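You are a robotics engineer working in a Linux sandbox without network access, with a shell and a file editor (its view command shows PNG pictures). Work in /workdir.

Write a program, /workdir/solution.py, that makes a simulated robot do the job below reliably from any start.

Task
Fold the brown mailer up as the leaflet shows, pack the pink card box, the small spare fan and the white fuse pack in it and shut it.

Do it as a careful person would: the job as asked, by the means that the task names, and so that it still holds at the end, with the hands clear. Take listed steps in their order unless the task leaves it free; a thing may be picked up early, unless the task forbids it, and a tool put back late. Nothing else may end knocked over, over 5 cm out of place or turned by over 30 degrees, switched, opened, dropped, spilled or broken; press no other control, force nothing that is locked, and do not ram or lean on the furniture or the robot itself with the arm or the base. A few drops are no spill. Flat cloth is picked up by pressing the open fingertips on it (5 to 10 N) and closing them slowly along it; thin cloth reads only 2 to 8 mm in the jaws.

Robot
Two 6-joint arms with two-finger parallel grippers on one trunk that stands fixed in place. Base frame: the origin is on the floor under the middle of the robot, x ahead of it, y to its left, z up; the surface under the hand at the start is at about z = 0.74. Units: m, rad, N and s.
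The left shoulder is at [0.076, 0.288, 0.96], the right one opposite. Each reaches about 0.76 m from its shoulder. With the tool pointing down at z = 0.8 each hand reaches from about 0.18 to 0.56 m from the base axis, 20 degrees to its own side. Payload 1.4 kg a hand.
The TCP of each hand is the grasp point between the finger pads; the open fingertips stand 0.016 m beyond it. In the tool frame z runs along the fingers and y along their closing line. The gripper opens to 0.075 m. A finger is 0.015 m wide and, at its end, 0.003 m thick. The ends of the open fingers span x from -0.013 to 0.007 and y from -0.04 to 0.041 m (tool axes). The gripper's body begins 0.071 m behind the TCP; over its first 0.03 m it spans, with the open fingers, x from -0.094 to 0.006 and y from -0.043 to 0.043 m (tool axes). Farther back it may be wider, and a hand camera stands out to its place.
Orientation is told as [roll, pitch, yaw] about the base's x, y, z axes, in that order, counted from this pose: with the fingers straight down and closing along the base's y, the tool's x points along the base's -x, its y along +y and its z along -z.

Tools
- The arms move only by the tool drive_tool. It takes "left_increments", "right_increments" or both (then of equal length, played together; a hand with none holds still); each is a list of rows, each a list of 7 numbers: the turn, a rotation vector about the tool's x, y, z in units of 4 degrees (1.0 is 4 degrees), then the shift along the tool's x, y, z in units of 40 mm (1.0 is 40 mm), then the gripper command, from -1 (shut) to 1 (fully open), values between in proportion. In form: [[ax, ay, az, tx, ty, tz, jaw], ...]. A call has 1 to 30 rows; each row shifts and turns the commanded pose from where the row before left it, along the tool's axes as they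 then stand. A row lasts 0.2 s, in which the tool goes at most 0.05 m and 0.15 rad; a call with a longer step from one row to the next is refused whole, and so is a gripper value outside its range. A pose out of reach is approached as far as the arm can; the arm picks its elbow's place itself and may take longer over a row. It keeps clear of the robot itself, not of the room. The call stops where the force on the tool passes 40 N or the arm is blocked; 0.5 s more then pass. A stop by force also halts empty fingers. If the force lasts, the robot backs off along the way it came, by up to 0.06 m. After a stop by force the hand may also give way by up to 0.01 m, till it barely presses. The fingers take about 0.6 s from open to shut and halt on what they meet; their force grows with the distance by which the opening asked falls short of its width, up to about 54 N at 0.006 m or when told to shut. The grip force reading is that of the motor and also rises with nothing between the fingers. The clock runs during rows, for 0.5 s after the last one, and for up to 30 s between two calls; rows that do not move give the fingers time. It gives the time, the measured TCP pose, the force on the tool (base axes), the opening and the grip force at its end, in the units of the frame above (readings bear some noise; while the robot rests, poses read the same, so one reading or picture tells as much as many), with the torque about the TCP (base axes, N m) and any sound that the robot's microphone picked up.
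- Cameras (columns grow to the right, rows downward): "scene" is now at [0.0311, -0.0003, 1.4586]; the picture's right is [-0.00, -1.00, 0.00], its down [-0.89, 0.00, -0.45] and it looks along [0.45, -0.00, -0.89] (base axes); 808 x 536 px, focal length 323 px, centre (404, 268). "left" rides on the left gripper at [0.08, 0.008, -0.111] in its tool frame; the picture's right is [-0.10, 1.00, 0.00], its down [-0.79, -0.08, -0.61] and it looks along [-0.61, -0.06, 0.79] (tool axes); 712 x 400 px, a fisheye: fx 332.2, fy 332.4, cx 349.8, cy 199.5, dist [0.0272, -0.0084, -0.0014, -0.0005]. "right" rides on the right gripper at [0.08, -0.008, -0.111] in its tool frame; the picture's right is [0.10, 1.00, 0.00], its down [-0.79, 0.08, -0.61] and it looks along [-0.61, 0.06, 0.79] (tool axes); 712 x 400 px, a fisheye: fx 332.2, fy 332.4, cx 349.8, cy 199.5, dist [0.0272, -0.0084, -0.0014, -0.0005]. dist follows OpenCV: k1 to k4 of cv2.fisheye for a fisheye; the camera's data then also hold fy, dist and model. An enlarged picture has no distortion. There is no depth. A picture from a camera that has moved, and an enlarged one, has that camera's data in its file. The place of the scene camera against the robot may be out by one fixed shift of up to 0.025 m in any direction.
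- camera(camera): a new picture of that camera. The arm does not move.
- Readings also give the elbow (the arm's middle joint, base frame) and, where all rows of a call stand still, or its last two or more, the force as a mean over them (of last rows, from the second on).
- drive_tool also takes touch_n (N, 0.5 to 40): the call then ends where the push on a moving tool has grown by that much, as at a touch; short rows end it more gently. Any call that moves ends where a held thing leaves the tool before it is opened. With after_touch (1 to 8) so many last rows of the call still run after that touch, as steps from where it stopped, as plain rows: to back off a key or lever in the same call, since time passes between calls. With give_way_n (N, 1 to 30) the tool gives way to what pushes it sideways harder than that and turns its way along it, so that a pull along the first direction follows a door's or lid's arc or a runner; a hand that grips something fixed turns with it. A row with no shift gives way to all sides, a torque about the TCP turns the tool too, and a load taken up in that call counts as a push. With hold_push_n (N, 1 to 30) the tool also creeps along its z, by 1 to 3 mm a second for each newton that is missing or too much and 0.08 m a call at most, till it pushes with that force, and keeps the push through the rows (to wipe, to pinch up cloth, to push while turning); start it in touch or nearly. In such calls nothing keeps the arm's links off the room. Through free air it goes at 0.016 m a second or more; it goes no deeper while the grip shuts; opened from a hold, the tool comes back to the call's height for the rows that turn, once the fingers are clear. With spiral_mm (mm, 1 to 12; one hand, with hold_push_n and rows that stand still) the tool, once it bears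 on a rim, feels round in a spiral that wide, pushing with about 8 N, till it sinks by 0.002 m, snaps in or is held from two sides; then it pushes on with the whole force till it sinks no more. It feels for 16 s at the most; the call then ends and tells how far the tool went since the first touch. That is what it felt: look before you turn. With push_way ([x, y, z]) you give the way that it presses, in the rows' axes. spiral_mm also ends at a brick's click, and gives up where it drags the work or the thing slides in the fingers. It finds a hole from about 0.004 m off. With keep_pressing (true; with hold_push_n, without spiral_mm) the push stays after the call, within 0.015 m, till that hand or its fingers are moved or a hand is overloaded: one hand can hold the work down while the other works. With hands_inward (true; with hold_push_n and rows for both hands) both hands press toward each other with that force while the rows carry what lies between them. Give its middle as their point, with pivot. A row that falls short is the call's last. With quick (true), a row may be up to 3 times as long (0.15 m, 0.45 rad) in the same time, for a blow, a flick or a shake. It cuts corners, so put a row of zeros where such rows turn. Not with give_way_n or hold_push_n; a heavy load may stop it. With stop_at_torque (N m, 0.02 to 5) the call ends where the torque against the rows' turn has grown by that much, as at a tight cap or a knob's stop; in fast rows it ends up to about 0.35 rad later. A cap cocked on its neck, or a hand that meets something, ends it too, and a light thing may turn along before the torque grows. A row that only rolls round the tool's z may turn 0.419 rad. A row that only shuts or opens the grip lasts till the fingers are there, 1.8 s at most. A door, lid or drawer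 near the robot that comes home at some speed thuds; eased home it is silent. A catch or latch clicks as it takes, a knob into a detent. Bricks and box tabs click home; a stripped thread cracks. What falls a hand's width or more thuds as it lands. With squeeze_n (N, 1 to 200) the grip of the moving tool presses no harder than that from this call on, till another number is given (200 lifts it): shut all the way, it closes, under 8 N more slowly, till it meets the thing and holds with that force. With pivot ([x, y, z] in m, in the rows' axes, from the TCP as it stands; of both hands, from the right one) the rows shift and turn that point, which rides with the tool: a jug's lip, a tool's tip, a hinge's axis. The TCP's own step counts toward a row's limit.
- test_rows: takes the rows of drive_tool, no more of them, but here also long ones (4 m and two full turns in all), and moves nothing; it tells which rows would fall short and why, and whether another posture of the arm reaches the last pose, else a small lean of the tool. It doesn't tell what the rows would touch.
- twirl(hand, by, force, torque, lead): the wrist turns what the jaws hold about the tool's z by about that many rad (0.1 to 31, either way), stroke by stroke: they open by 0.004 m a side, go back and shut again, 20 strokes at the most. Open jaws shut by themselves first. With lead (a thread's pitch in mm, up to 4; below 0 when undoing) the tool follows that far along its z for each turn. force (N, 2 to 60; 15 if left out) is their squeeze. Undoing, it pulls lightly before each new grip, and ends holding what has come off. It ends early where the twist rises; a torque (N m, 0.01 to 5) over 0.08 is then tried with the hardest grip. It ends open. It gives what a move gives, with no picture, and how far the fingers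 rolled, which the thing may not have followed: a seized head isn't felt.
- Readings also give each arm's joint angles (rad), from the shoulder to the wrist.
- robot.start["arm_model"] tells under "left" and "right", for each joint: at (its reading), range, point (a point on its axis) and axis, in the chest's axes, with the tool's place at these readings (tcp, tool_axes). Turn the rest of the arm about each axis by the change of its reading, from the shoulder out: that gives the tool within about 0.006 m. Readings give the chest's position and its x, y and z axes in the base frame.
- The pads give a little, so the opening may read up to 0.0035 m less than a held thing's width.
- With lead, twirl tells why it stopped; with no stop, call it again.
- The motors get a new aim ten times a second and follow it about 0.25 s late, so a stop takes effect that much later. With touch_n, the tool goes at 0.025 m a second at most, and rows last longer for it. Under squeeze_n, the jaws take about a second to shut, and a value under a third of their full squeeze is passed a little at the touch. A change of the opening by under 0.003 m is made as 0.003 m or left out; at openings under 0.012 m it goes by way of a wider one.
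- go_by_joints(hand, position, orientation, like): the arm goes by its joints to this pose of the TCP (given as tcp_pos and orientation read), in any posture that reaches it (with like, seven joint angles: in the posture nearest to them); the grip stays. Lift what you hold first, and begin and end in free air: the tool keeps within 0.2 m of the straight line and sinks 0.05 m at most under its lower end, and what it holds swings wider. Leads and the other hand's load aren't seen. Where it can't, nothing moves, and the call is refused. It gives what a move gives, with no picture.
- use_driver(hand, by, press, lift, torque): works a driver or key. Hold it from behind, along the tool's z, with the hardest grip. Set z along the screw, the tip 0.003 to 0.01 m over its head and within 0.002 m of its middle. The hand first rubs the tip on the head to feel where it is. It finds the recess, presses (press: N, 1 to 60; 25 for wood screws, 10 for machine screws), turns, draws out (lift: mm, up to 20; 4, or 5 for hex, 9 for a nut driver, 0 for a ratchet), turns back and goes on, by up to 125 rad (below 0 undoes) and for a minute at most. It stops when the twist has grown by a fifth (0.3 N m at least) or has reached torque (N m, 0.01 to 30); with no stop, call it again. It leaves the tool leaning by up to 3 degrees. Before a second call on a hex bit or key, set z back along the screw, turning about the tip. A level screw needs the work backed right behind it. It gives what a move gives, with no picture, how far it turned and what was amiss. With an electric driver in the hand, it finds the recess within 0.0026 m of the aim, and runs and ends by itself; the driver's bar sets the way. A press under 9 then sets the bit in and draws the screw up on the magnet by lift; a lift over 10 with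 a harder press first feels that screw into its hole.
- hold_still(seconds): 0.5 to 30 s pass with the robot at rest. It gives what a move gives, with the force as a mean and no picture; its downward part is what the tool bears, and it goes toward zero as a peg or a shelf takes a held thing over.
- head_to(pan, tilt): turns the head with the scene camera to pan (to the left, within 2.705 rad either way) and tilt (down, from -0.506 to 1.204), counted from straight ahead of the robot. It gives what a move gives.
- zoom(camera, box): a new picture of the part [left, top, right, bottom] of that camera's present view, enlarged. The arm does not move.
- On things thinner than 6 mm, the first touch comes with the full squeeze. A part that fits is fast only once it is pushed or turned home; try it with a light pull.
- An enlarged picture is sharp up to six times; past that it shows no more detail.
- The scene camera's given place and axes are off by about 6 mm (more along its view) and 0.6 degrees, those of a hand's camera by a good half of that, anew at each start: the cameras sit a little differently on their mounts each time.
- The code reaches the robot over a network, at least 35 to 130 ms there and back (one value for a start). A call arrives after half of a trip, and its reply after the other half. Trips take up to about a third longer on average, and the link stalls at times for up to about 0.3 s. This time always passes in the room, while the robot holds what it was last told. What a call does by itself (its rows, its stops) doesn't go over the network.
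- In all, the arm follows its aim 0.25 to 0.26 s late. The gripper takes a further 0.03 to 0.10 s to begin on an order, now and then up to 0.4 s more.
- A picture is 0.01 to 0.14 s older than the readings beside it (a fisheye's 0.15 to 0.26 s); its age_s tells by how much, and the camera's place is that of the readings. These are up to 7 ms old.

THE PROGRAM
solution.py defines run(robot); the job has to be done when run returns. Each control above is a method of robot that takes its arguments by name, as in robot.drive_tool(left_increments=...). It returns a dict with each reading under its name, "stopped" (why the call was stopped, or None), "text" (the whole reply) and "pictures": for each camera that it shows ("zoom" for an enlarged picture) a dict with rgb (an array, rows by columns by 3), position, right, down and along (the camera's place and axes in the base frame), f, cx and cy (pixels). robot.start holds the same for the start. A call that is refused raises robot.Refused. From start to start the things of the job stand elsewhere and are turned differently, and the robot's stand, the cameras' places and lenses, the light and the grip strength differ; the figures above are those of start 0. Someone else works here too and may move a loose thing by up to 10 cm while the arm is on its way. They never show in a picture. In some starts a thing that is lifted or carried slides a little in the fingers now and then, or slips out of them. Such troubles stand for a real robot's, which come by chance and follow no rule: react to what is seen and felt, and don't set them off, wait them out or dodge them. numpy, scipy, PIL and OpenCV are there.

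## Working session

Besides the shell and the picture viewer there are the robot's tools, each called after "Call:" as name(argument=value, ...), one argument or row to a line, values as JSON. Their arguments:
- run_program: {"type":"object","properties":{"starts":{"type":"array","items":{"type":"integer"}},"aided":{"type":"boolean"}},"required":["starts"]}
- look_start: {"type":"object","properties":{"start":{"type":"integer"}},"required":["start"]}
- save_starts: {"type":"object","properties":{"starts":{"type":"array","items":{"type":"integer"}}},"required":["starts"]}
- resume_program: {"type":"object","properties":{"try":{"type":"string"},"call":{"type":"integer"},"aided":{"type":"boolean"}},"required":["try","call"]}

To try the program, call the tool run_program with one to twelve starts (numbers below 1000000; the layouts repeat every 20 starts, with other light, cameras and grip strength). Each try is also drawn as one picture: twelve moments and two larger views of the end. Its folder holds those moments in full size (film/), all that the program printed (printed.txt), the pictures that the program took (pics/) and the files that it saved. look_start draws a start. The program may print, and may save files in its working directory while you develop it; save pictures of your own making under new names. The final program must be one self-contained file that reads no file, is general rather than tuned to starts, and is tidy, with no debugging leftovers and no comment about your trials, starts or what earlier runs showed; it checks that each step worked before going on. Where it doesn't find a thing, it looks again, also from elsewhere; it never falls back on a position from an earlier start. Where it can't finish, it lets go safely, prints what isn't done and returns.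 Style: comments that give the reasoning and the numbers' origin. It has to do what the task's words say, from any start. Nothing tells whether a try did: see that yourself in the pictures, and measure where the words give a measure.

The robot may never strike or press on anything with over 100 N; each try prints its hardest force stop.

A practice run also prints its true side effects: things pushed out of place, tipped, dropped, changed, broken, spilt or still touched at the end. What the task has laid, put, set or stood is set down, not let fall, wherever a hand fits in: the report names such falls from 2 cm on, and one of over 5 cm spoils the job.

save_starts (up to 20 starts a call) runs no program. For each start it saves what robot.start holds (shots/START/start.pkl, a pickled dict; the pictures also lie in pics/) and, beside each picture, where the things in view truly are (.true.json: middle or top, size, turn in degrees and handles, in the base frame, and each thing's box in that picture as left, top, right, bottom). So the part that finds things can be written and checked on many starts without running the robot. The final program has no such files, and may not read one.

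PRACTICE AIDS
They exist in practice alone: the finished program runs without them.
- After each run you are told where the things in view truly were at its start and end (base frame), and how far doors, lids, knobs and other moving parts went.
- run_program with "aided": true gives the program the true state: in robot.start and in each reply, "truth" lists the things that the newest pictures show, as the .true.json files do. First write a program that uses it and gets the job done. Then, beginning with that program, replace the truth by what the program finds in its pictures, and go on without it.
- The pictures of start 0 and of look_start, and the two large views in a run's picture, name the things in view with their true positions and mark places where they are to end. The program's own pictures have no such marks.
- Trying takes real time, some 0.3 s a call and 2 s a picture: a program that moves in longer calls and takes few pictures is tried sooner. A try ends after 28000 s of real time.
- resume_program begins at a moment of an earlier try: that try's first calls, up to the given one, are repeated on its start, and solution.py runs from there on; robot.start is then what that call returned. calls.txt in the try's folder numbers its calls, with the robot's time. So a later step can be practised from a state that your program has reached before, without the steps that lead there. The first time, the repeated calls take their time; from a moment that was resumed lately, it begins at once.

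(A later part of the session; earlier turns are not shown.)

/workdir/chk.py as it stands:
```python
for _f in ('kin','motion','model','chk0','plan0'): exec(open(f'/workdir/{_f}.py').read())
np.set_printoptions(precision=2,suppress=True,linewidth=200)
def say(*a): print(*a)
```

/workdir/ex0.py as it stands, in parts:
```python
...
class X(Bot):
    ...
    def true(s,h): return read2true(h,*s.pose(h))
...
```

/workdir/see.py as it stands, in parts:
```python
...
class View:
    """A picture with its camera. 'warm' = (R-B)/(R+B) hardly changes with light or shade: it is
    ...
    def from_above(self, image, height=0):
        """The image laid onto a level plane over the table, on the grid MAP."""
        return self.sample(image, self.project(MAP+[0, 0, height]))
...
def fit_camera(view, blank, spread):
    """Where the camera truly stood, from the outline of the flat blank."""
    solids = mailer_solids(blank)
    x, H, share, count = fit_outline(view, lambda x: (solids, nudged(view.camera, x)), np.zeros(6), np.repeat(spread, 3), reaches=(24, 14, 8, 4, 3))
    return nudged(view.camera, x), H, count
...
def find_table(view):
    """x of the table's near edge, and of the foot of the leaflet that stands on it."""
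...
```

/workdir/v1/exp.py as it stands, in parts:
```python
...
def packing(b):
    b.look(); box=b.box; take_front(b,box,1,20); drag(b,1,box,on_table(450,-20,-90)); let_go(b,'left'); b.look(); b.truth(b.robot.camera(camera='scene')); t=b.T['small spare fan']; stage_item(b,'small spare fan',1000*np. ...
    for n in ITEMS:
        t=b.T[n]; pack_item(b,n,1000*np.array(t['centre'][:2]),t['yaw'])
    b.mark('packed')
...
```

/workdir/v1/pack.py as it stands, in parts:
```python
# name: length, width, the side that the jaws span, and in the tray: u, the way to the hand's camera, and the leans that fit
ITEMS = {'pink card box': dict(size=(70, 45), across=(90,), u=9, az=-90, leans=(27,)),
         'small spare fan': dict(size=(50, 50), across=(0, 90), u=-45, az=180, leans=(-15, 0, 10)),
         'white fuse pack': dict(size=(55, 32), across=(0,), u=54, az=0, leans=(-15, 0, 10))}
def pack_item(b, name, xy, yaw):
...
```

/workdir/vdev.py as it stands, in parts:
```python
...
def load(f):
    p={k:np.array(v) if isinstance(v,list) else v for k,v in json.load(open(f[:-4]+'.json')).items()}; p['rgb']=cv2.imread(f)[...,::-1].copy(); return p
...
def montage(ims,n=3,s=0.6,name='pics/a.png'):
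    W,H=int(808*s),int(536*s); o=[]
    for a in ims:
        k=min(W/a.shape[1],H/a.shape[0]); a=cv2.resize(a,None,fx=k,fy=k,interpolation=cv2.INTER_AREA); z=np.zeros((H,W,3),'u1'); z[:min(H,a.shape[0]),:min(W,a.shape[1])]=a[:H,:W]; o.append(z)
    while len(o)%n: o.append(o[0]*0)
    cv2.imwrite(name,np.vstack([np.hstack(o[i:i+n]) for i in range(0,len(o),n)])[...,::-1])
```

```bash
cd /workdir && cat see.py vdev.py t_.py sim.py d1.py last.sh opt.py
```

```text
# ---------------------------------------------------------------- seeing
class View:
    """A picture with its camera. 'warm' = (R-B)/(R+B) hardly changes with light or shade: it is
    about -0.32 on the blue table, +0.21 on the card and near 0 on everything grey, white or black."""
    def __init__(self, picture, fix=None):
        self.camera = Frame(1000*np.array(picture['position']), np.c_[picture['right'], picture['down'], picture['along']])
        if fix is not None: self.camera = nudged(self.camera, fix)
        self.dist = picture.get('dist')
        self.focal = vec(picture['f'], picture.get('fy', picture['f']))
        self.centre = vec(picture['cx'], picture['cy'])-0.5*(self.dist is None)
        self.rgb = cv2.GaussianBlur(picture['rgb'].astype('f4'), (0, 0), 0.8)
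        R, G, B = cv2.split(self.rgb)
        self.warm, self.green, self.bright = (R-B)/(R+B+10), (2*G-R-B)/(R+2*G+B+20), (R+G+B)/3
        self.blue = self.warm < -0.17
        self.card = (self.warm > 0.11) & (self.green > -0.04) & (self.bright > 15)
    def project(self, points, camera=None):
        p = (camera or self.camera).local(points)
        if self.dist is None: return self.centre+self.focal*p[..., :2]/np.maximum(p[..., 2:], 1)
        r = np.hypot(p[..., 0], p[..., 1])+1e-9; t = np.arctan2(r, p[..., 2])
        return self.centre+self.focal*p[..., :2]*(t*np.polyval([*self.dist[::-1], 1], np.minimum(t, 1.3)**2)/r)[..., None]
    def sample(self, image, uv):
        uv = uv.astype('f4'); return cv2.remap(image.astype('f4'), uv[..., 0], uv[..., 1], cv2.INTER_LINEAR)
    def from_above(self, image, height=0):
        """The image laid onto a level plane over the table, on the grid MAP."""
        return self.sample(image, self.project(MAP+[0, 0, height]))
def nudged(frame, by): return Frame(frame.origin+by[:3], turn(by[3:])@frame.R)
def nudge_between(a, b): return np.r_[b.origin-a.origin, rotvec(b.R@a.R.T)]
CELL = 3.0
MAP = np.stack(np.meshgrid(np.arange(-60, 1000, CELL), np.arange(-750, 750, CELL), [TABLE], indexing='ij'), -1)[:, :, 0]

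class Plate:
    """A convex polygon with a thickness: a panel of the mailer, or one of the things to pack."""
    def __init__(self, polygon, thickness, spacing=4.0):
        xy = cv2.convexHull(np.array(polygon, 'f4'))[:, 0].astype(float); n = len(xy); h = thickness/2
        self.corners = np.vstack([np.c_[xy, np.full(n, w)] for w in (-h, h)])
        d = np.roll(xy, -1, 0)-xy; out = np.c_[d[:, 1], -d[:, 0], np.zeros(n)]/np.linalg.norm(d, axis=1)[:, None]
        self.normals = np.vstack([out, [(0, 0, 1), (0, 0, -1)]]); self.offsets = np.r_[(out[:, :2]*xy).sum(1), h, h]
        pairs = [(k+i, k+(i+1) % n) for k in (0, n) for i in range(n)]+[(i, n+i) for i in range(n)]
        points, ways = [], []
        for a, b in self.corners[pairs]:
            length = np.linalg.norm(b-a); m = int((length-1)/spacing)
            points += [a+(b-a)*(k+0.5)/m for k in range(m)]; ways += [(b-a)/length]*m
        self.points, self.ways = np.array(points), np.array(ways)
    def hit(self, frame, eye, points):
        """Along each ray from the eye (0) through a point (1): where it enters the plate, or inf."""
        e = frame.local(eye); slope = (frame.local(points)-e)@self.normals.T
        t = (self.offsets-self.normals@e)/np.where(abs(slope) < 1e-9, 1e-9, slope)
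        enter, leave = np.where(slope < 0, t, 0).max(1), np.where(slope >= 0, t, np.inf).min(1)
        return np.where(enter < leave, enter, np.inf)
PLATES = {k: Plate(p[3], CARD) for k, p in PANELS.items()}
def mailer_solids(state):
    box = on_table(state['x'], state['y'], state['yaw'])
    return [(PLATES[k], Frame(box.point(t), box.R@R)) for k, (R, t) in frames(state).items()]
def edge_points(solids): return np.vstack([p.points@f.R.T+f.origin for p, f in solids])

def fit_outline(view, place, x, spread, least=0.08, reaches=(12, 7, 4, 3)):
    """Least squares on the places where a model's outline meets the blue table.
    place(x) gives (solids, camera); x is drawn to its first value within spread. Returns x, its
    information matrix, and the share and number of the outline's points that were found."""
    first = x = np.array(x, float); spread = np.array(spread, float)
    for reach in reaches:
        solids, camera = place(x); P = edge_points(solids); eye = camera.origin
        side = np.cross(np.vstack([p.ways@f.R.T for p, f in solids]), P-eye); side /= np.linalg.norm(side, axis=1)[:, None]
        # A point is on the outline if a ray 2 mm beside it misses every plate.
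        free = [np.isinf(np.min([p.hit(f, eye, P+2*k*side) for p, f in solids], 0)) for k in (1, -1)]
        side *= np.where(free[0], 1, -1)[:, None]; uv = view.project(P, camera)
        use = (free[0] != free[1]) & (uv > 4).all(1) & (uv < np.array(view.warm.shape[::-1])-5).all(1)
        use[use] = np.isinf(np.min([p.hit(f, eye, P[use]+0.3*side[use]) for p, f in solids], 0))
        if use.sum() < 8: return first, np.diag(spread**-2.), 0, 0
        uv = uv[use]; along = view.project(P[use]+np.cross(P[use]-eye, side[use])*1e-3, camera)-uv
        n = along[:, ::-1]*[1, -1]/np.linalg.norm(along, axis=1)[:, None]
        n *= np.sign((n*(view.project(P[use]+side[use], camera)-uv)).sum(1))[:, None]
        s = np.arange(-reach-3, reach+3.1, 0.5); line = view.sample(view.warm, uv[:, None]+n[:, None]*s[:, None])
        inside, outside = line[:, :-10], line[:, 10:]; drop = line[:, 3:-7]-line[:, 7:-3]
        good = (inside > least) & (outside < -0.17) & (inside-outside > 0.14); i = np.arange(len(uv))
        k = 1+np.argmax((drop*good/(1+0.5*(s[5:-5]/reach)**2))[:, 1:-1], 1); good = good[i, k] & (drop[i, k] > 0.05)
        a, b, c = drop[i, k-1], drop[i, k], drop[i, k+1]
        found = s[k+5]+0.5*np.clip(0.5*(a-c)/np.minimum(a-2*b+c, -1e-6), -1, 1)
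        def slope(j):
            h = spread[j]*1e-3; solids, camera = place(x+h*(np.arange(len(x)) == j))
            return ((view.project(edge_points(solids)[use], camera)-uv)*n).sum(1)/h
        J = np.stack([slope(j) for j in range(len(x))], 1); step = np.zeros(len(x))
        for scale in np.geomspace(reach, max(reach/4, 1.2), 8):
            # Neighbouring points err together, so each counts as if it were good to a whole scale.
            w = good/(1+((found-J@step)/scale)**2)**2/scale**2
            H = J.T@(J*w[:, None])+np.diag(spread**-2.)
            step = np.linalg.solve(H, J.T@(w*found)+(first-x)/spread**2)
        x = x+step
    fits = good & (abs(found-J@step) < 1.5)
    return x, H, fits.mean(), fits.sum()

def best_match(score, draw, yaws, near=None, within=np.inf):
    """The pose (x, y, yaw) at which the template draw(yaw) sums highest over a map, and that sum."""
    best = (-np.inf, None); far = 0 if near is None else 1e6*(np.linalg.norm(MAP[..., :2]-near, axis=2) > within)
    for yaw in yaws:
        total = cv2.filter2D(score, -1, draw(yaw), borderType=cv2.BORDER_CONSTANT)-far
        i = np.unravel_index(np.argmax(total), total.shape)
        if total[i] > best[0]: best = (total[i], (*MAP[i][:2], yaw))
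    return best[1], best[0]
def stencil(polygons, yaw, radius):
    n = int(radius/CELL); image = np.zeros((2*n+1, 2*n+1), 'u1')
    for p in polygons: cv2.fillPoly(image, [np.round((n+(np.array(p)@rz(rad(yaw))[:2, :2].T)[:, ::-1]/CELL)*16).astype('i4')], 1, shift=4)
    return image.astype('f4')
def find_blank(view, yaws=np.arange(-180, 180, 4), near=None, within=np.inf):
    """Rough pose of the flat blank, and how much of its area shows as card."""
    def draw(yaw): return stencil([p[3] for p in PANELS.values()], yaw, 290)
    pose, total = best_match(view.from_above(view.card*1.-view.blue, CARD), draw, yaws, near, within)
    return dict(zip(('x', 'y', 'yaw'), pose)), total/draw(0).sum()
def fit_camera(view, blank, spread):
    """Where the camera truly stood, from the outline of the flat blank."""
    solids = mailer_solids(blank)
    x, H, share, count = fit_outline(view, lambda x: (solids, nudged(view.camera, x)), np.zeros(6), np.repeat(spread, 3), reaches=(24, 14, 8, 4, 3))
    return nudged(view.camera, x), H, count
def fit_mailer(view, state, spread):
    keys = list(spread)
    def full(x): return {**state, **dict(zip(keys, x))}
    x, H, share, count = fit_outline(view, lambda x: (mailer_solids(full(x)), view.camera), [state.get(k, 0) for k in keys], list(spread.values()))
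    return full(x), dict(zip(keys, np.sqrt(np.diag(np.linalg.inv(H))))), share, count
def find_table(view):
    """x of the table's near edge, and of the foot of the leaflet that stands on it."""
    blue = view.from_above(view.blue) > 0.5; x = MAP[:, 0, 0]; middle = abs(MAP[0, :, 1]) < 450
    blue = cv2.morphologyEx(blue.astype('u1'), cv2.MORPH_OPEN, np.ones((5, 3), 'u1'))[:, middle]
    starts = x[blue.argmax(0)[blue.any(0)]]-CELL/2
    edge = np.median(starts[starts < np.percentile(starts, 15)+10])
    paper = (abs(view.warm) < 0.1) & (view.bright > 1.5*np.median(view.bright[view.blue]))
    paper = cv2.morphologyEx((view.from_above(paper) > 0.5).astype('u1'), cv2.MORPH_CLOSE, np.ones((5, 5), 'u1'))
    wide = (paper[:, middle].sum(1)*CELL > 150) & (x > edge+250)
    return edge, x[wide.argmax()] if wide.any() else x[-1]
exec(open('/workdir/chk.py').read()); exec(open('/workdir/see.py').read())
import pickle,json,glob,time
def load(f):
    p={k:np.array(v) if isinstance(v,list) else v for k,v in json.load(open(f[:-4]+'.json')).items()}; p['rgb']=cv2.imread(f)[...,::-1].copy(); return p
def overlay(view,solids,im=None,col=(255,0,0),camera=None):
    im=np.clip(view.rgb,0,255).astype('u1') if im is None else im
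    for p,f in solids:
        n=len(p.corners)//2
        for C in (p.corners[:n],p.corners[n:])[:1+(p.offsets[-1]>3)]:
            Q=np.vstack([np.linspace(a,b,5) for a,b in zip(C,np.roll(C,-1,0))])@f.R.T+f.origin
            cv2.polylines(im,[np.round(view.project(Q,camera)*16).astype('i4')],True,col,1,cv2.LINE_AA,4)
    return im
def montage(ims,n=3,s=0.6,name='pics/a.png'):
    W,H=int(808*s),int(536*s); o=[]
    for a in ims:
        k=min(W/a.shape[1],H/a.shape[0]); a=cv2.resize(a,None,fx=k,fy=k,interpolation=cv2.INTER_AREA); z=np.zeros((H,W,3),'u1'); z[:min(H,a.shape[0]),:min(W,a.shape[1])]=a[:H,:W]; o.append(z)
    while len(o)%n: o.append(o[0]*0)
    cv2.imwrite(name,np.vstack([np.hstack(o[i:i+n]) for i in range(0,len(o),n)])[...,::-1])
from vdev import *
for s in range(20):
    st=pickle.load(open(f'shots/{s}/start.pkl','rb')); T={t['name']:t for f in glob.glob(f'shots/{s}/pics/*.true.json') for t in json.load(open(f))['things']}
    t0=time.time(); v=View(st['pictures']['scene']); m,q=find_blank(v); t1=time.time(); m,sd,share,n=fit_mailer(v,m,dict(x=10,y=10,yaw=5)); cam,H,n2=fit_camera(v,m,(15,0.01)); t2=time.time()
    dz=nudge_between(v.camera,cam); v.camera=cam
    e,l=find_table(v); t=T['brown mailer']; d=vec(m['x'],m['y'])-1000*np.array(t['centre'][:2])
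    print(s,np.round([m['x'],m['y'],m['yaw']]),f'{q:.2f} {share:.2f} {n} {n2} err',np.round(d),round(m['yaw']-t['yaw'],1),'dz',round(dz[2]),'edge',round(e-d[0]),'leaflet',round(l-d[0]),f'{t1-t0:.1f} {t2-t1:.1f}')
from chk import *
exec(open('/workdir/steps.py').read())
def say(*a): print(*a)
def DEBUG(b,paths): pass
class Dummy(Body):
    """kinematic dry run: collects least margins per tag"""
    def __init__(s,every=2,full=True):
        st={}
        for h in SIDE: st.update({h+'_tcp_pos':[0.25,0.42*SIDE[h],0.95],h+'_orientation':[0,0,0],h+'_opening':0.075,h+'_force':[0,0,0]})
        s.arms={h:Arm(h,st) for h in SIDE}; s.res=[]; s.cur={}; s.every=every; s.full=full; s.ang={}; s.sounds=[]; s.reply=__import__('collections').defaultdict(float)
    def put(s,h,frame,p,R,gap=0,f=0):
        a=s.arms[h]; Rw=frame.R@R; a.goal=(frame.point(p)-Rw@tip_offset(f,gap),Rw); a.gap=gap
    def move(s,frame,ways,step=20,**o):
        paths={h:s.arms[h].plan(w,frame,step) for h,w in ways.items()}; n=max(map(len,paths.values()))
        for k in sorted(set(list(range(0,n,s.every))+[n-1])):
            S={}
            for h in SIDE:
                e=paths[h][min(k,len(paths[h])-1)] if h in paths else (*s.arms[h].goal,s.arms[h].gap); q=inverse(h,*e[:2]); m=np.degrees(margin(q))
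                s.low('j'+h[0],m)
                if s.full and m>-10: S[h]=spheres(h,q,max(e[2],0)); s.low('stand'+h[0],stand(S[h])); s.low('table'+h[0],(S[h][2*NF:,2]-S[h][2*NF:,3]).min()-TABLE)
            if len(S)==2: s.low('hands',sgap(S['left'],S['right']))
        for h,p in paths.items(): a=s.arms[h]; a.goal=a.measured=p[-1][:2]; a.opening=max(0,p[-1][2]); a.gap=p[-1][2]; a.push=p[-1][3]
    def low(s,k,v): s.cur[k]=min(s.cur.get(k,1e9),v)
    def rep(s,tag,*a,**k): s.res.append((tag,s.cur)); s.cur={}
    def wait(s,t): pass
    def mark(s,n): s.rep(n)
    def look(s,*a,**k): pass
    def snap(s,*a): pass
    def park(s,*hs): s.move(WORLD,{h:[dict(p=(250,420*SIDE[h],934),R=DOWN,joints=True,F=(0,0,0))] for h in hs or SIDE})
    def worst(s):
        o={}
        for t,c in s.res+[('end',s.cur)]:
            for k,v in c.items():
                if k not in o or v<o[k][0]: o[k]=(v,t)
        return o
    def summary(s,n=4): return ' '.join(f'{k}:{v:.0f}@{t}' for k,(v,t) in sorted(s.worst().items(),key=lambda e:e[1][0])[:n])
    def score(s): return min(v for v,t in s.worst().values())
from sim import *
exec(open('exp.py').read())
TRAY=dict(back=89,front=89,outerR=90,topR=90,innerR=90,outerL=90,topL=90,innerL=90,fearR=90,bearR=90,fearL=90,bearL=90)
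def resumed(r,s):
    global b
    b=Dummy(3); b.box=P=on_table(460,0,-131); b.ang=dict(TRAY,wingL=90,wingR=90,lid=-17); return b
def mark(s,n):
    s.rep(n); s.ang.update(tuck=70,lid=12)
Dummy.mark=mark
close(resumed(0,0)); print([(t,k,round(v)) for t,c in b.res for k,v in c.items() if v<15])
# usage: sh last.sh [ncols] [scale]  -> prints log of newest run, montage of its pics in pics/a.png
d=$(ls -dt runs/*/ | head -1); echo $d; cat $d/log.txt
python3 - "$d" ${1:-3} ${2:-0.6} ${3:-16} <<'P'
import sys,glob,cv2,numpy as np
f=[x for x in sorted(glob.glob(sys.argv[1]+'pics/*.png')) if '/000_' not in x][-int(sys.argv[4]):]
n=int(sys.argv[2]); s=float(sys.argv[3]); W,H=int(808*s),int(536*s); ims=[]
for x in f:
    a=cv2.imread(x); k=W/a.shape[1]; a=cv2.resize(a,None,fx=k,fy=k,interpolation=cv2.INTER_AREA); o=np.zeros((H,W,3),'u1'); o[:min(H,a.shape[0]),:min(W,a.shape[1])]=a[:H,:W]
    cv2.putText(o,x.split('/')[-1][:-4],(3,14),0,0.5,(0,255,255)); ims.append(o)
if ims:
    while len(ims)%n: ims.append(ims[0]*0)
    cv2.imwrite('pics/a.png',np.vstack([np.hstack(ims[i:i+n]) for i in range(0,len(ims),n)]))
P
import numpy as np
def es(f,x0,sig,iters=30,pop=14,seed=0,lo=None,hi=None):
    """small diagonal evolution strategy (minimises)"""
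    g=np.random.default_rng(seed); x=np.array(x0,float); s=np.array(sig,float); best=(f(x),x.copy())
    for it in range(iters):
        X=x+s*g.standard_normal((pop,len(x)))
        if lo is not None: X=np.clip(X,lo,hi)
        y=np.array([f(a) for a in X]); k=np.argsort(y)[:pop//4+1]; w=np.log(len(k)+.5)-np.log(np.arange(1,len(k)+1)); w/=w.sum()
        if y[k[0]]<best[0]: best=(y[k[0]],X[k[0]].copy())
        s=0.8*s+0.2*np.sqrt(w@(X[k]-x)**2); x=w@X[k]
    y=f(x)
    return (x,y) if y<best[0]+0.5 else (best[1],best[0])
```

```bash
cd /workdir && cat old/t7.py; ls runs | tr '\n' ' '; cat s3.py s2.py s1.py; cat runs/059_start7/log.txt | cut -c1-200
```

```text
from lib1 import *
from scipy.optimize import least_squares
exec(open('t6.py').read().split('for key,L')[0])
O={}
for key,L in D.items():
  h=key[1]; L=[l for l in L if l['n']>100]
  for l in L:
    l['g']=grav(h,l['q']); l['s']=np.clip((l['qc']-l['q'])/0.005,-1,1)
    l['S']=np.linalg.cholesky(np.linalg.inv(np.linalg.inv(l['H'])*1.0+np.diag([0.0007**2]*3+[0.003**2]*3))).T
  def res(x,out=False):
        r=[];E=[]
        for l in L:
            q=l['q']+x[:6]+x[12:18]*l['g']/np.array([1,6,5,1.5,0.5,0.1])-0.0034*l['s']*[1,0,0,0,0,0]
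            p,R=fk(h,q); pos=p+R@(l['mp']+x[6:9]); C=R@rv(x[9:12])@l['mR']
            e=np.r_[pos-l['pos']-l['x'][:3],logR(C@l['C'].T@rv(l['x'][3:]).T)]
            r.append(l['S']@e); E.append(np.r_[e[:3]+np.cross(e[3:],p-pos),e[3:]])
        if out: return np.array(E)
        return np.r_[np.ravel(r),x/np.r_[[0.025]*6,[0.0025]*3,[0.004]*3,[0.01]*6]]
  s=least_squares(res,np.zeros(18),x_scale=0.01); E=res(s.x,True)*1000
  print(key,round(s.cost),np.round(E.std(0),1),np.round(s.x*1000,1)); O[key]=np.round(s.x,4).tolist()
src=open('t6.py').read()
open('calfix.py','w').write('CAL='+repr(O)+'\n'+src[src.index('def grav'):src.index('for key,L')]+'''
def qerr(h,q): x=np.array(CAL[START,h]); return x[:6]+x[12:18]*grav(h,q)/np.array([1,6,5,1.5,0.5,0.1])
def true2read(h,p,R): q=ik(h,np.array(p,float),R); return fk(h,q-qerr(h,q))
def read2true(h,p,R): q=ik(h,p,R); return fk(h,q+qerr(h,q))
''')
002_start16 003_start16 004_start0 005_start0 006_start0 006_start7 007_start0 008_start0 009_start7 010_start7 011_start7 012_start7 013_start0 014_start7 015_start7 016_start7 017_start7 018_start7 019_start7 020_start7 021_start7 022_start7 023_start7 024_start7 025_start7 026_start7 027_start7 028_start7 029_start7 030_start7 031_start7 032_start7 033_start7 034_start7 035_start7 036_start7 037_start7 038_start7 039_start7 040_start7 041_start7 042_start7 043_start7 044_start7 045_start7 046_start7 047_start7 048_start7 049_start7 050_start7 051_start7 052_start7 053_start7 054_start7 055_start7 056_start7 057_start7 058_start7 059_start7 from sim import *
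from opt import *
import sys
TRAY=dict(back=89,front=89,outerR=90,topR=81,innerR=99,outerL=90,topL=81,innerL=99,fearR=90,bearR=90,fearL=90,bearL=90,wingL=90,wingR=90)
def ridge(s,lid,tuck,slant,u=10,a=30,r=44):
    ang=dict(back=89,lid=lid,tuck=tuck); A,B=on(ang,'lid',u,214.1-a,-1.4),on(ang,'tuck',u,214.1+r,-1.4); gap=np.linalg.norm(B-A); y=(B-A)/gap
    inward=np.cross((1,0,0),y); z=cosd(slant)*inward-[sind(slant),0,0]
    return dict(p=mirror(s,B+1.5*y-6.3*abs(sind(slant))*inward),R=flip(s,axes(z,y=y)),gap=gap-1,f=s)
def ev(x,show=False):
    X,Y,yaw,sl1,sl2,az,tilt,roll,back=x; pl=Place(X,Y,yaw); res={}
    def add(t,o):
        for k,v in o.items(): res[t+k]=v*(1.5 if k=='joint' else 1)
    SA=None
    for l,t,d in ((-17,0,0),(-17,0,55),(-15,60,0),(-back,120,0),(30,45,0),(12,66,55)):
        g=tuck_grip(1,l,t,sl1); o,S=check(pl,'right',g['p']-d*g['R'][:,2],g['R'],0,ang=dict(TRAY,lid=l,tuck=t),skip=('tuck',),tipskip=('lid',)); o.pop('lid',0); o['wingR']=o.get('wingR',0)+10; add(f'K{l:.0f},{t},{d}',o)
    for l,t,d in ((12,70,0),(12,70,40),(36,70,0),(38,118,0),(68,116,0)):
        g=ridge(1,l,t,sl2,20,np.interp(t,(70,116),(42,58))); o,S=check(pl,'right',g['p']+[0,0,d],g['R'],g['gap'],1,ang=dict(TRAY,lid=l,tuck=t),skip=('lid','tuck')); add(f'R{l},{t},{d}',o)
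    g=front_grip(1,20); o,S=check(pl,'left',g['p'],g['R']); add('H',o)
    if show: print(np.round(x).astype(int).tolist(),brief(res,7))
    v=np.array(list(res.values())); return -(-5*np.log(np.exp(-np.minimum(v,60)/5).sum())-0.3*back)
if __name__=='__main__':
  from scipy.optimize import minimize
  rng=np.random.default_rng(int(sys.argv[1]))
  lo=np.array([455,-200,-180,35,0,-270,0,-180,15]); hi=np.array([540,200,0,75,65,90,80,180,35])
  for k in range(4):
    C=rng.uniform(lo,hi,(150,9)); f=[ev(c) for c in C]; m=C[np.argmin(f)]; sg=(hi-lo)/6
    for it in range(18):
        C=np.clip(m+sg*rng.normal(size=(30,9)),lo,hi); f=np.array([ev(c) for c in C]); E=C[np.argsort(f)[:7]]; sg=0.75*sg+0.25*np.sqrt(((E-m)**2).mean(0)); m=E.mean(0)
    ev(m,True)
from sim import *
from opt import es
TRAY=dict(back=89,front=89,outerR=90,topR=90,innerR=90,outerL=90,topL=90,innerL=90,fearR=90,bearR=90,fearL=90,bearL=90)
def wing_at(k,a,lag=0):
    R=lean_tool(*[np.interp(a,(0,160),e) for e in zip(k[:3],k[3:6])]); ang=dict(TRAY,lid=np.interp(a,(0,15,70,130),(-22,-3,-3,-20)),wingR=a)
    Q,t=frames(ang)['wingR']; n=-Q[:,2]
    return Q@[77+42,114.4+50,0]+t+n*(6.3*abs(n@R[:,0])+3*abs(n@R[:,1])+CARD/2),R,ang,n
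def ev(k,pl,H):
    w={}
    for a,back in ((-25,55),(-25,0),(0,0),(40,0),(80,0),(120,0),(158,0),(60,70)):
        p,R,ang,n=wing_at(k,a); ang['wingR']=max(a,0) if not back else (0 if a<0 else 90)
        o,S=check(pl,'right',p-back*R[:,2],R,0,0,ang,other=H,tipskip=('wingR',),near=20)
        if 'wingR' in o: o['wingR']=o['wingR']*2+8
        o['joint']*=1.3
        for kk,v in o.items(): w[kk]=min(w.get(kk,1e9),v)
    return w
for P in [(450,10,-108),(445,15,-116),(445,0,-124)]:
    pl=Place(*P); g=front_grip(1,20); q=pl.q('left',g['p'],g['R']); H=spheres('left',q,3)
    def f(k): v=np.array(list(ev(k,pl,H).values())); return np.exp(-v/6).sum()
    k,y=es(f,[10,76,80,-62,54,66],[10,10,20,10,10,20],iters=16,pop=12)
    print(P,'holder',round(np.degrees(margin(q))),np.round(k),brief(ev(k,pl,H),5))
from sim import *
TRAY=dict(back=89,front=89,outerR=90,topR=90,innerR=90,outerL=90,topL=90,innerL=90,fearR=90,bearR=90,fearL=90,bearL=90)
for x,y,yaw in [(440,-12,-136),(440,-40,-125),(440,-60,-120),(445,0,-115),(450,0,-100),(450,-40,-100),(445,-100,-110),(445,-100,-90),(445,-150,-100),(445,-150,-130),(445,-220,-110)]:
    pl=Place(x,y,yaw); best=[]
    for slant in (0,10,20,30,45,60,75,90):
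      for side in (1,-1):
        w={}
        for l,t in ((-17,0),(-15,45),(-18,90),(-22,121)):
            g=tuck_grip(1,l,t,slant,side)
            o,S=check(pl,'right',g['p'],g['R'],3,0,dict(TRAY,lid=l,tuck=t,wingR=90,wingL=90),skip=('tuck',))
            o['j%d'%t]=o.pop('joint')
            for k,v in o.items(): w[k]=min(w.get(k,1e9),v)
        best.append((min(w.values()),slant,side,brief(w,3)))
    best.sort(reverse=True); print((x,y,yaw),[b[1:] for b in best[:3]])
on tuck r[14,-3,174] g67 F[5,-5,0] M=(451,4,0,-131.0,0) fearR=90 innerR=98 topR=81 outerR=90 front=90 bearR=90 innerL=98 fearL=90 back=91 topL=81 wingR=92 outerL=90 bearL=89 wingL=90 lid=10 tuck=69
lid (38, 71.0) [ 15. -51. 134.] [0. 0. 0.] r[14,-49,132] g61 F[6,-4,-1] M=(451,4,1,-131.0,0) lid=36 tuck=80
lid (40, 95) [ 15. -45. 115.] [ 1. -2.  2.] r[15,-44,116] g50 F[3,-1,-2] M=(451,4,0,-131.0,0) lid=39 tuck=96
lid (42, 116) [ 15. -35. 103.] [ 1. -3.  1.] r[15,-34,107] g42 F[1,0,-2] lid=38 tuck=115
lid (52, 116) [ 15. -41.  87.] [ 1. -3. -3.] r[15,-39,89] g42 F[-1,0,-5] lid=50 tuck=117
lid (60, 116) [ 15. -43.  74.] [ 1. -4. -4.] r[15,-42,74] g42 F[-2,0,-4] lid=60 tuck=115
lid (68, 113) [ 15. -46.  61.] [ 1. -5. -4.] r[14,-44,64] g42 F[0,1,-5] lid=66
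MARK tucked 685.0
tuck free r[13,-6,81] g53 F[2,-2,-1] M=(450,5,0,-132.0,0) front=89 lid=77 tuck=100
down r[13,-7,67] g58 F[-4,0,-3] lid=90 tuck=90
pressed r[14,-8,65] g58 F[1,-2,-10] lid=92 tuck=88
shut lid=91
end 
later 
```

View /workdir/start0/pics/000_scene.png

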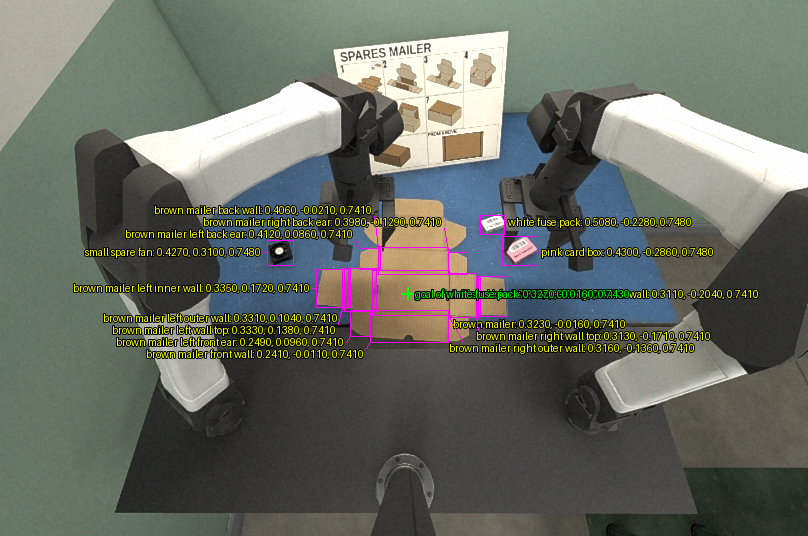

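```bash
cd /workdir && cat > t_.py <<'E'
from vdev import *
ims=[];LAY={}
for s in range(20):
    st=pickle.load(open(f'shots/{s}/start.pkl','rb')); T={t['name']:t for f in glob.glob(f'shots/{s}/pics/*.true.json') for t in json.load(open(f))['things']}
    v=View(st['pictures']['scene']); t=T['brown mailer']; m=dict(x=1000*t['centre'][0],y=1000*t['centre'][1],yaw=t['yaw'])
    cam,H,n2=fit_camera(v,m,(15,0.01)); v.camera=cam
    im=np.clip(v.from_above(v.rgb),0,255).astype('u1')[::-1,::-1].copy(); cv2.putText(im,str(s),(3,20),0,0.7,(255,255,0),2); ims.append(im)
    e,l=find_table(v); LAY[s]=dict(blank=m,edge=int(round(e/50)*50),items={n:(1000*T[n]['centre'][0],1000*T[n]['centre'][1],T[n]['yaw']) for n in ('pink card box','small spare fan','white fuse pack') if n in T})
    print(s,LAY[s]['edge'],{k[:5]:np.round(x).astype(int).tolist() for k,x in LAY[s]['items'].items()},[k for k in T if 'mailer' not in k and k not in LAY[s]['items']])
pickle.dump(LAY,open('lay.pkl','wb'))
montage(ims,4,0.55)
E
python3 t_.py
```

```text
0 250 {'pink ': [430, -286, 121], 'small': [427, 310, -158], 'white': [508, -228, 112]} []
1 350 {'pink ': [397, -379, -32], 'small': [401, 220, -72]} []
2 400 {'pink ': [568, -359, 101], 'small': [450, 184, 99], 'white': [490, -401, -113]} []
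3 250 {'pink ': [598, -217, -46], 'small': [437, 296, -111], 'white': [377, -276, 155]} []
4 300 {'pink ': [372, -320, 64], 'small': [439, 221, 102], 'white': [474, -374, 49]} []
5 300 {'pink ': [449, -449, 75], 'small': [471, 259, -20], 'white': [481, -349, 32]} []
6 350 {'pink ': [669, -423, 92], 'small': [424, 159, -3], 'white': [498, -367, -152]} []
7 300 {'pink ': [396, -326, 34], 'small': [555, 193, 56], 'white': [508, -331, 91]} []
8 250 {'pink ': [515, -380, -46], 'small': [302, 217, -66], 'white': [579, -209, 3]} []
9 300 {'pink ': [468, -408, 129], 'small': [421, 352, -177], 'white': [573, -284, 74]} []
10 250 {'pink ': [544, -311, 26], 'small': [388, 278, -22], 'white': [400, -336, -26]} []
11 250 {'pink ': [510, -309, 96], 'small': [408, 207, -53], 'white': [453, -454, 42]} []
12 300 {'pink ': [505, -424, 88], 'small': [351, 165, -77], 'white': [404, -495, 62]} []
13 350 {'pink ': [534, -304, -148], 'small': [424, 350, 7], 'white': [563, -180, 31]} []
14 300 {'pink ': [447, -193, -81], 'small': [485, 354, 115], 'white': [530, -262, -170]} []
15 350 {'pink ': [444, -353, -113], 'small': [427, 279, 68], 'white': [409, -243, -173]} []
16 350 {'pink ': [579, -493, -32], 'small': [490, 289, -99], 'white': [424, -379, -107]} []
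17 300 {'pink ': [389, -376, -175], 'small': [363, 191, 70], 'white': [623, -276, -121]} []
18 350 {'pink ': [512, -384, 74], 'small': [504, 238, 119], 'white': [614, -256, 56]} []
19 300 {'pink ': [346, -231, 136], 'small': [514, 412, -67], 'white': [506, -248, 169]} []
```

View /workdir/pics/a.png

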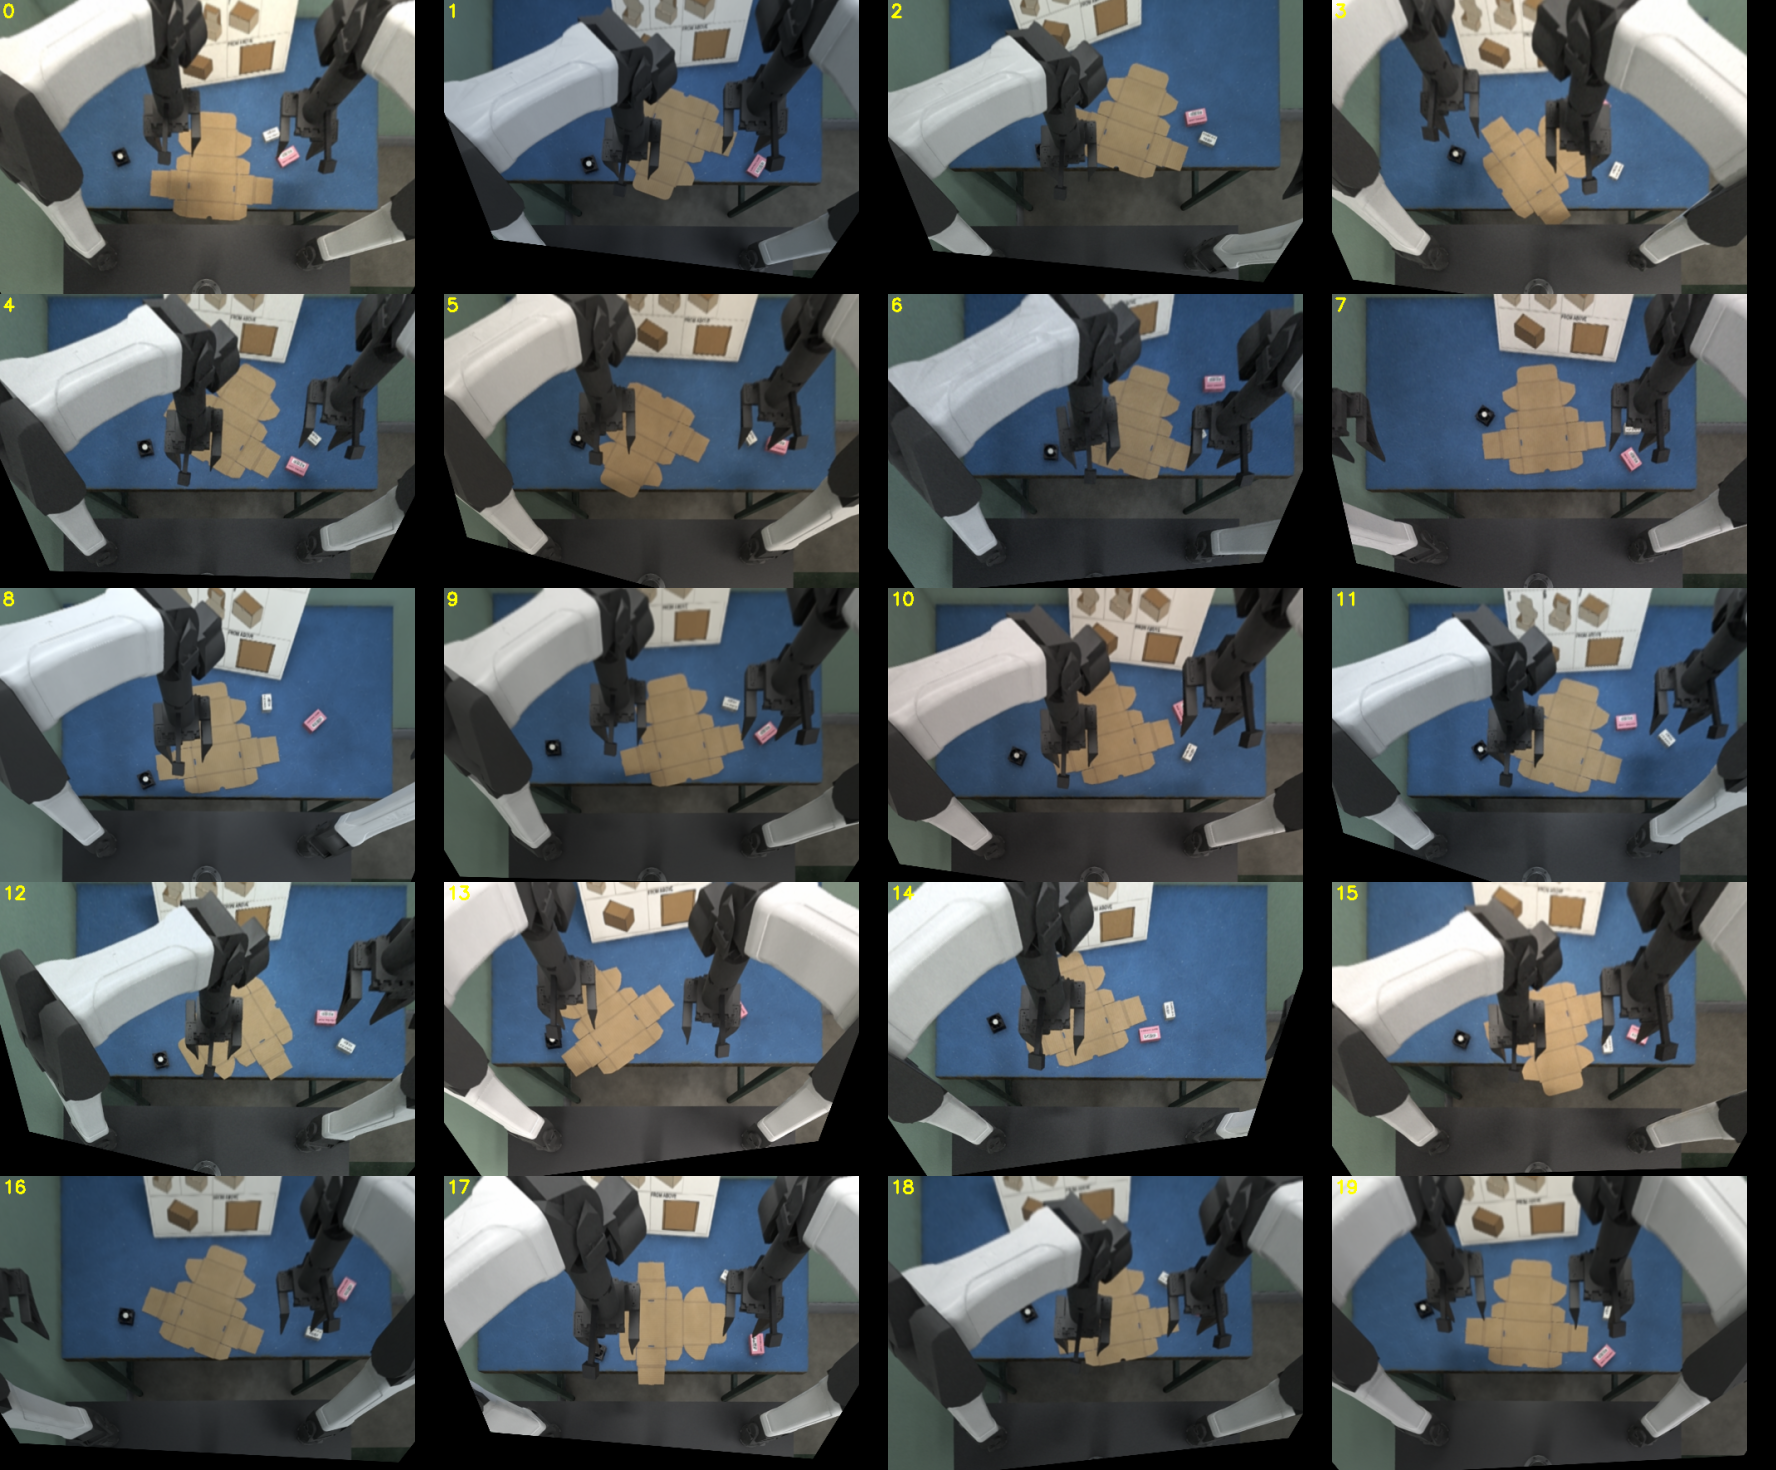

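```bash
cd /workdir && ls -la --time-style=full-iso runs/049_start7 runs/049_start7/pics | head -40; for d in runs/04[5-9]* runs/05* runs/006*; do echo $d $(stat -c %y $d | cut -c12-19) $(wc -l < $d/calls.txt) $(ls $d/pics/*.png | wc -l); done; cat runs/049_start7/log.txt | cut -c1-170
```

```text
runs/049_start7:
total 1220
drwxr-xr-x  4 agent agent    4096 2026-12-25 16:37:23.015651245 +0000 .
drwxr-xr-x 61 agent agent    4096 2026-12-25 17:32:37.567502393 +0000 ..
-rw-r--r--  1 agent agent    2741 1970-01-01 00:00:00.000000000 +0000 calls.txt
-rw-r--r--  1 agent agent    7111 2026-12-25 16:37:07.295185492 +0000 ck_tray.pkl
drwxr-xr-x  2 agent agent    4096 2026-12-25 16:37:23.007651246 +0000 film
-rw-r--r--  1 agent agent 1170703 1970-01-01 00:00:00.000000000 +0000 film.png
-rw-r--r--  1 agent agent    3169 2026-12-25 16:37:07.294936247 +0000 log.txt
drwxr-xr-x  2 agent agent    4096 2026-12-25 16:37:06.743384497 +0000 pics
-rw-r--r--  1 agent agent       0 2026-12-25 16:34:26.710599329 +0000 printed.txt
-rw-r--r--  1 agent agent   44446 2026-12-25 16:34:26.419188185 +0000 solution.py

runs/049_start7/pics:
total 644
drwxr-xr-x 2 agent agent   4096 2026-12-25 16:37:06.743384497 +0000 .
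drwxr-xr-x 4 agent agent   4096 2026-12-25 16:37:23.015651245 +0000 ..
-rw-r--r-- 1 agent agent    201 1970-01-01 00:00:00.000000000 +0000 167_zoom.json
-rw-r--r-- 1 agent agent 644478 1970-01-01 00:00:00.000000000 +0000 167_zoom.png
runs/045_start7 16:11:16 99 3
runs/046_start7 16:13:02 82 1
runs/047_start7 16:16:37 127 6
runs/048_start7 16:33:21 183 8
runs/049_start7 16:37:23 128 1
runs/050_start7 16:38:56 117 0
runs/051_start7 16:43:54 183 8
runs/052_start7 16:49:41 193 8
runs/053_start7 16:54:52 202 9
runs/054_start7 17:00:53 202 10
runs/055_start7 17:07:51 201 9
runs/056_start7 17:16:16 175 13
runs/057_start7 17:27:05 252 14
runs/058_start7 17:31:53 254 9
runs/059_start7 17:33:57 256 11
runs/006_start0 13:01:17 172 55
runs/006_start7 13:01:11 172 55
       334.3 l F[1, 1, -2] d[-1, 1, -4] r F[1, 0, -13] d[-43, -21, -37]
       335.9 l F[0, 1, -2] d[-1, 1, -3] r F[-1, 0, 1] d[8, 3, 14]
lifted M=(443,-30,26,-80.0,12) fearR=89 innerR=99 topR=81 outerR=90 front=88 bearR=89 innerL=1 fearL=88 back=88 topL=1 bearL=91 lid=-22
       337.8 l F[-1, -2, -2] d[-1, 0, -6] r F[-1, -1, 3] d[8, 3, 14]
       340.0 l F[-2, -1, -1] d[-2, -1, -6] r F[-2, 1, -13] d[-46, -20, -37]
on finger l[-188,-4,34] g0 F[1,-2,-1] M=(450,-30,2,-80.0,1) fearR=90 topR=82 bearR=90 innerL=8 topL=8 outerL=16
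       346.2 l F[0, -2, 0] d[4, -3, -1] r F[0, 0, -13] d[-45, -19, -37]
up innerL=5 fearL=89 topL=6 outerL=85 wingL=-1
       348.8 l F[2, -4, -3] d[2, -6, -2] r F[-1, 2, -13] d[-45, -19, -37]
roll 50 l[-61,-3,88] g70 F[4,1,-3] M=(450,-31,1,-80.0,1) innerL=12 fearL=90 topL=39 outerL=90
       351.0 l F[2, -2, 1] d[0, -1, 0] r F[-1, 0, -13] d[-45, -19, -37]
roll 90 l[-44,-2,71] g58 F[2,1,1] M=(450,-31,0,-80.0,0) fearR=89 bearR=89 innerL=10 topL=77
       353.1 l F[4, -3, -3] d[-4, 2, -14] r F[-1, 1, -13] d[-45, -19, -37]
roll 130 l[-44,-2,45] g45 F[4,3,-3] fearR=90 bearR=90 innerL=22 topL=100
       354.9 l F[2, -2, -4] d[-5, 0, -12] r F[-1, 0, -14] d[-46, -19, -37]
roll 160 l[-58,1,20] g27 F[2,2,-4] front=89 innerL=59 topL=99 bearL=90
       356.4 l F[3, -3, -2] d[-3, 3, -8] r F[0, 1, -14] d[-45, -19, -37]
ready 7.0 l[-73,1,18] g26 F[3,3,-2] innerL=61
       359.1 l F[-1, 1, 0] d[-2, 7, 1] r F[0, 0, -13] d[-45, -19, -37]
pinched 10.0 l[-78,3,19] g22 F[-1,-1,0] M=(450,-31,1,-80.0,0) innerL=78 fearL=89 topL=87 outerL=89 bearL=89
       361.3 l F[-1, 1, -1] d[-1, 7, 0] r F[0, 1, -14] d[-45, -19, -37]
pinched 16.0 l[-79,3,20] g19 F[-1,-1,-1] innerL=86 topL=81
       363.5 l F[-3, 2, 0] d[-1, 2, 0] r F[0, 1, -13] d[-45, -19, -37]
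pinched 26.3 l[-84,3,20] g9 F[-2,-2,0] M=(450,-31,0,-80.0,0) innerL=110 fearL=90 topL=70 outerL=90 bearL=90
       365.3 l F[0, 1, -18] d[-48, 32, -55] r F[-1, 0, -13] d[-46, -19, -37]
press 14 25.7 l[-84,0,16] g9 F[-1,0,-18] 
       366.5 l F[-1, 1, -22] d[-58, 38, -62] r F[-1, 1, -12] d[-46, -19, -37]
press 18 26.0 l[-86,-3,14] g9 F[-1,-1,-22] topL=71
       367.7 l F[0, 1, -24] d[-69, 45, -70] r F[-2, 0, -13] d[-46, -19, -37]
press 22 25.7 l[-86,-4,13] g9 F[-1,0,-24] innerL=109
       368.9 l F[0, 0, -27] d[-80, 51, -73] r F[-1, 0, -13] d[-46, -19, -37]
press 26 26.3 l[-88,-6,8] g9 F[0,1,-27] innerL=107 topL=73
       370.1 l F[0, 1, -30] d[-92, 59, -79] r F[0, 0, -12] d[-46, -19, -36]
press 30 26.7 l[-88,-6,6] g9 F[-1,1,-30] innerL=101 topL=79
   NOTE heard: click
       374.1 l F[1, -1, 0] d[5, -1, 1] r F[1, 1, -14] d[-45, -19, -37]
opened 0.0 l[-83,4,19] g26 F[1,1,0] M=(450,-31,1,-80.0,0) innerL=99 fearL=89 topL=80 bearL=89
       375.6 l F[0, -1, 2] d[3, -2, 9] r F[1, 1, -14] d[-45, -19, -37]
side 
       380.3 l F[-2, 1, 0] d[-4, -2, -1] r F[1, 1, -13] d[-45, -19, -37]
       383.9 l F[-1, 1, 0] d[-4, -2, -1] r F[-3, -1, 1] d[-5, -1, 5]
       387.5 l F[-2, 0, 0] d[-4, -2, -1] r F[-2, 0, -1] d[-4, 1, 3]
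end M=(450,-31,0,-80.0,0) fearR=89 innerR=98 topR=81 bearR=89 fearL=90 back=89
       388.6 l F[-1, 0, 0] d[-4, -2, -1] r F[-3, 0, 1] d[-4, 1, 3]
MARK tray 388.6ls: cannot access 'runs/050_start7/pics/*.png': No such file or directory
```

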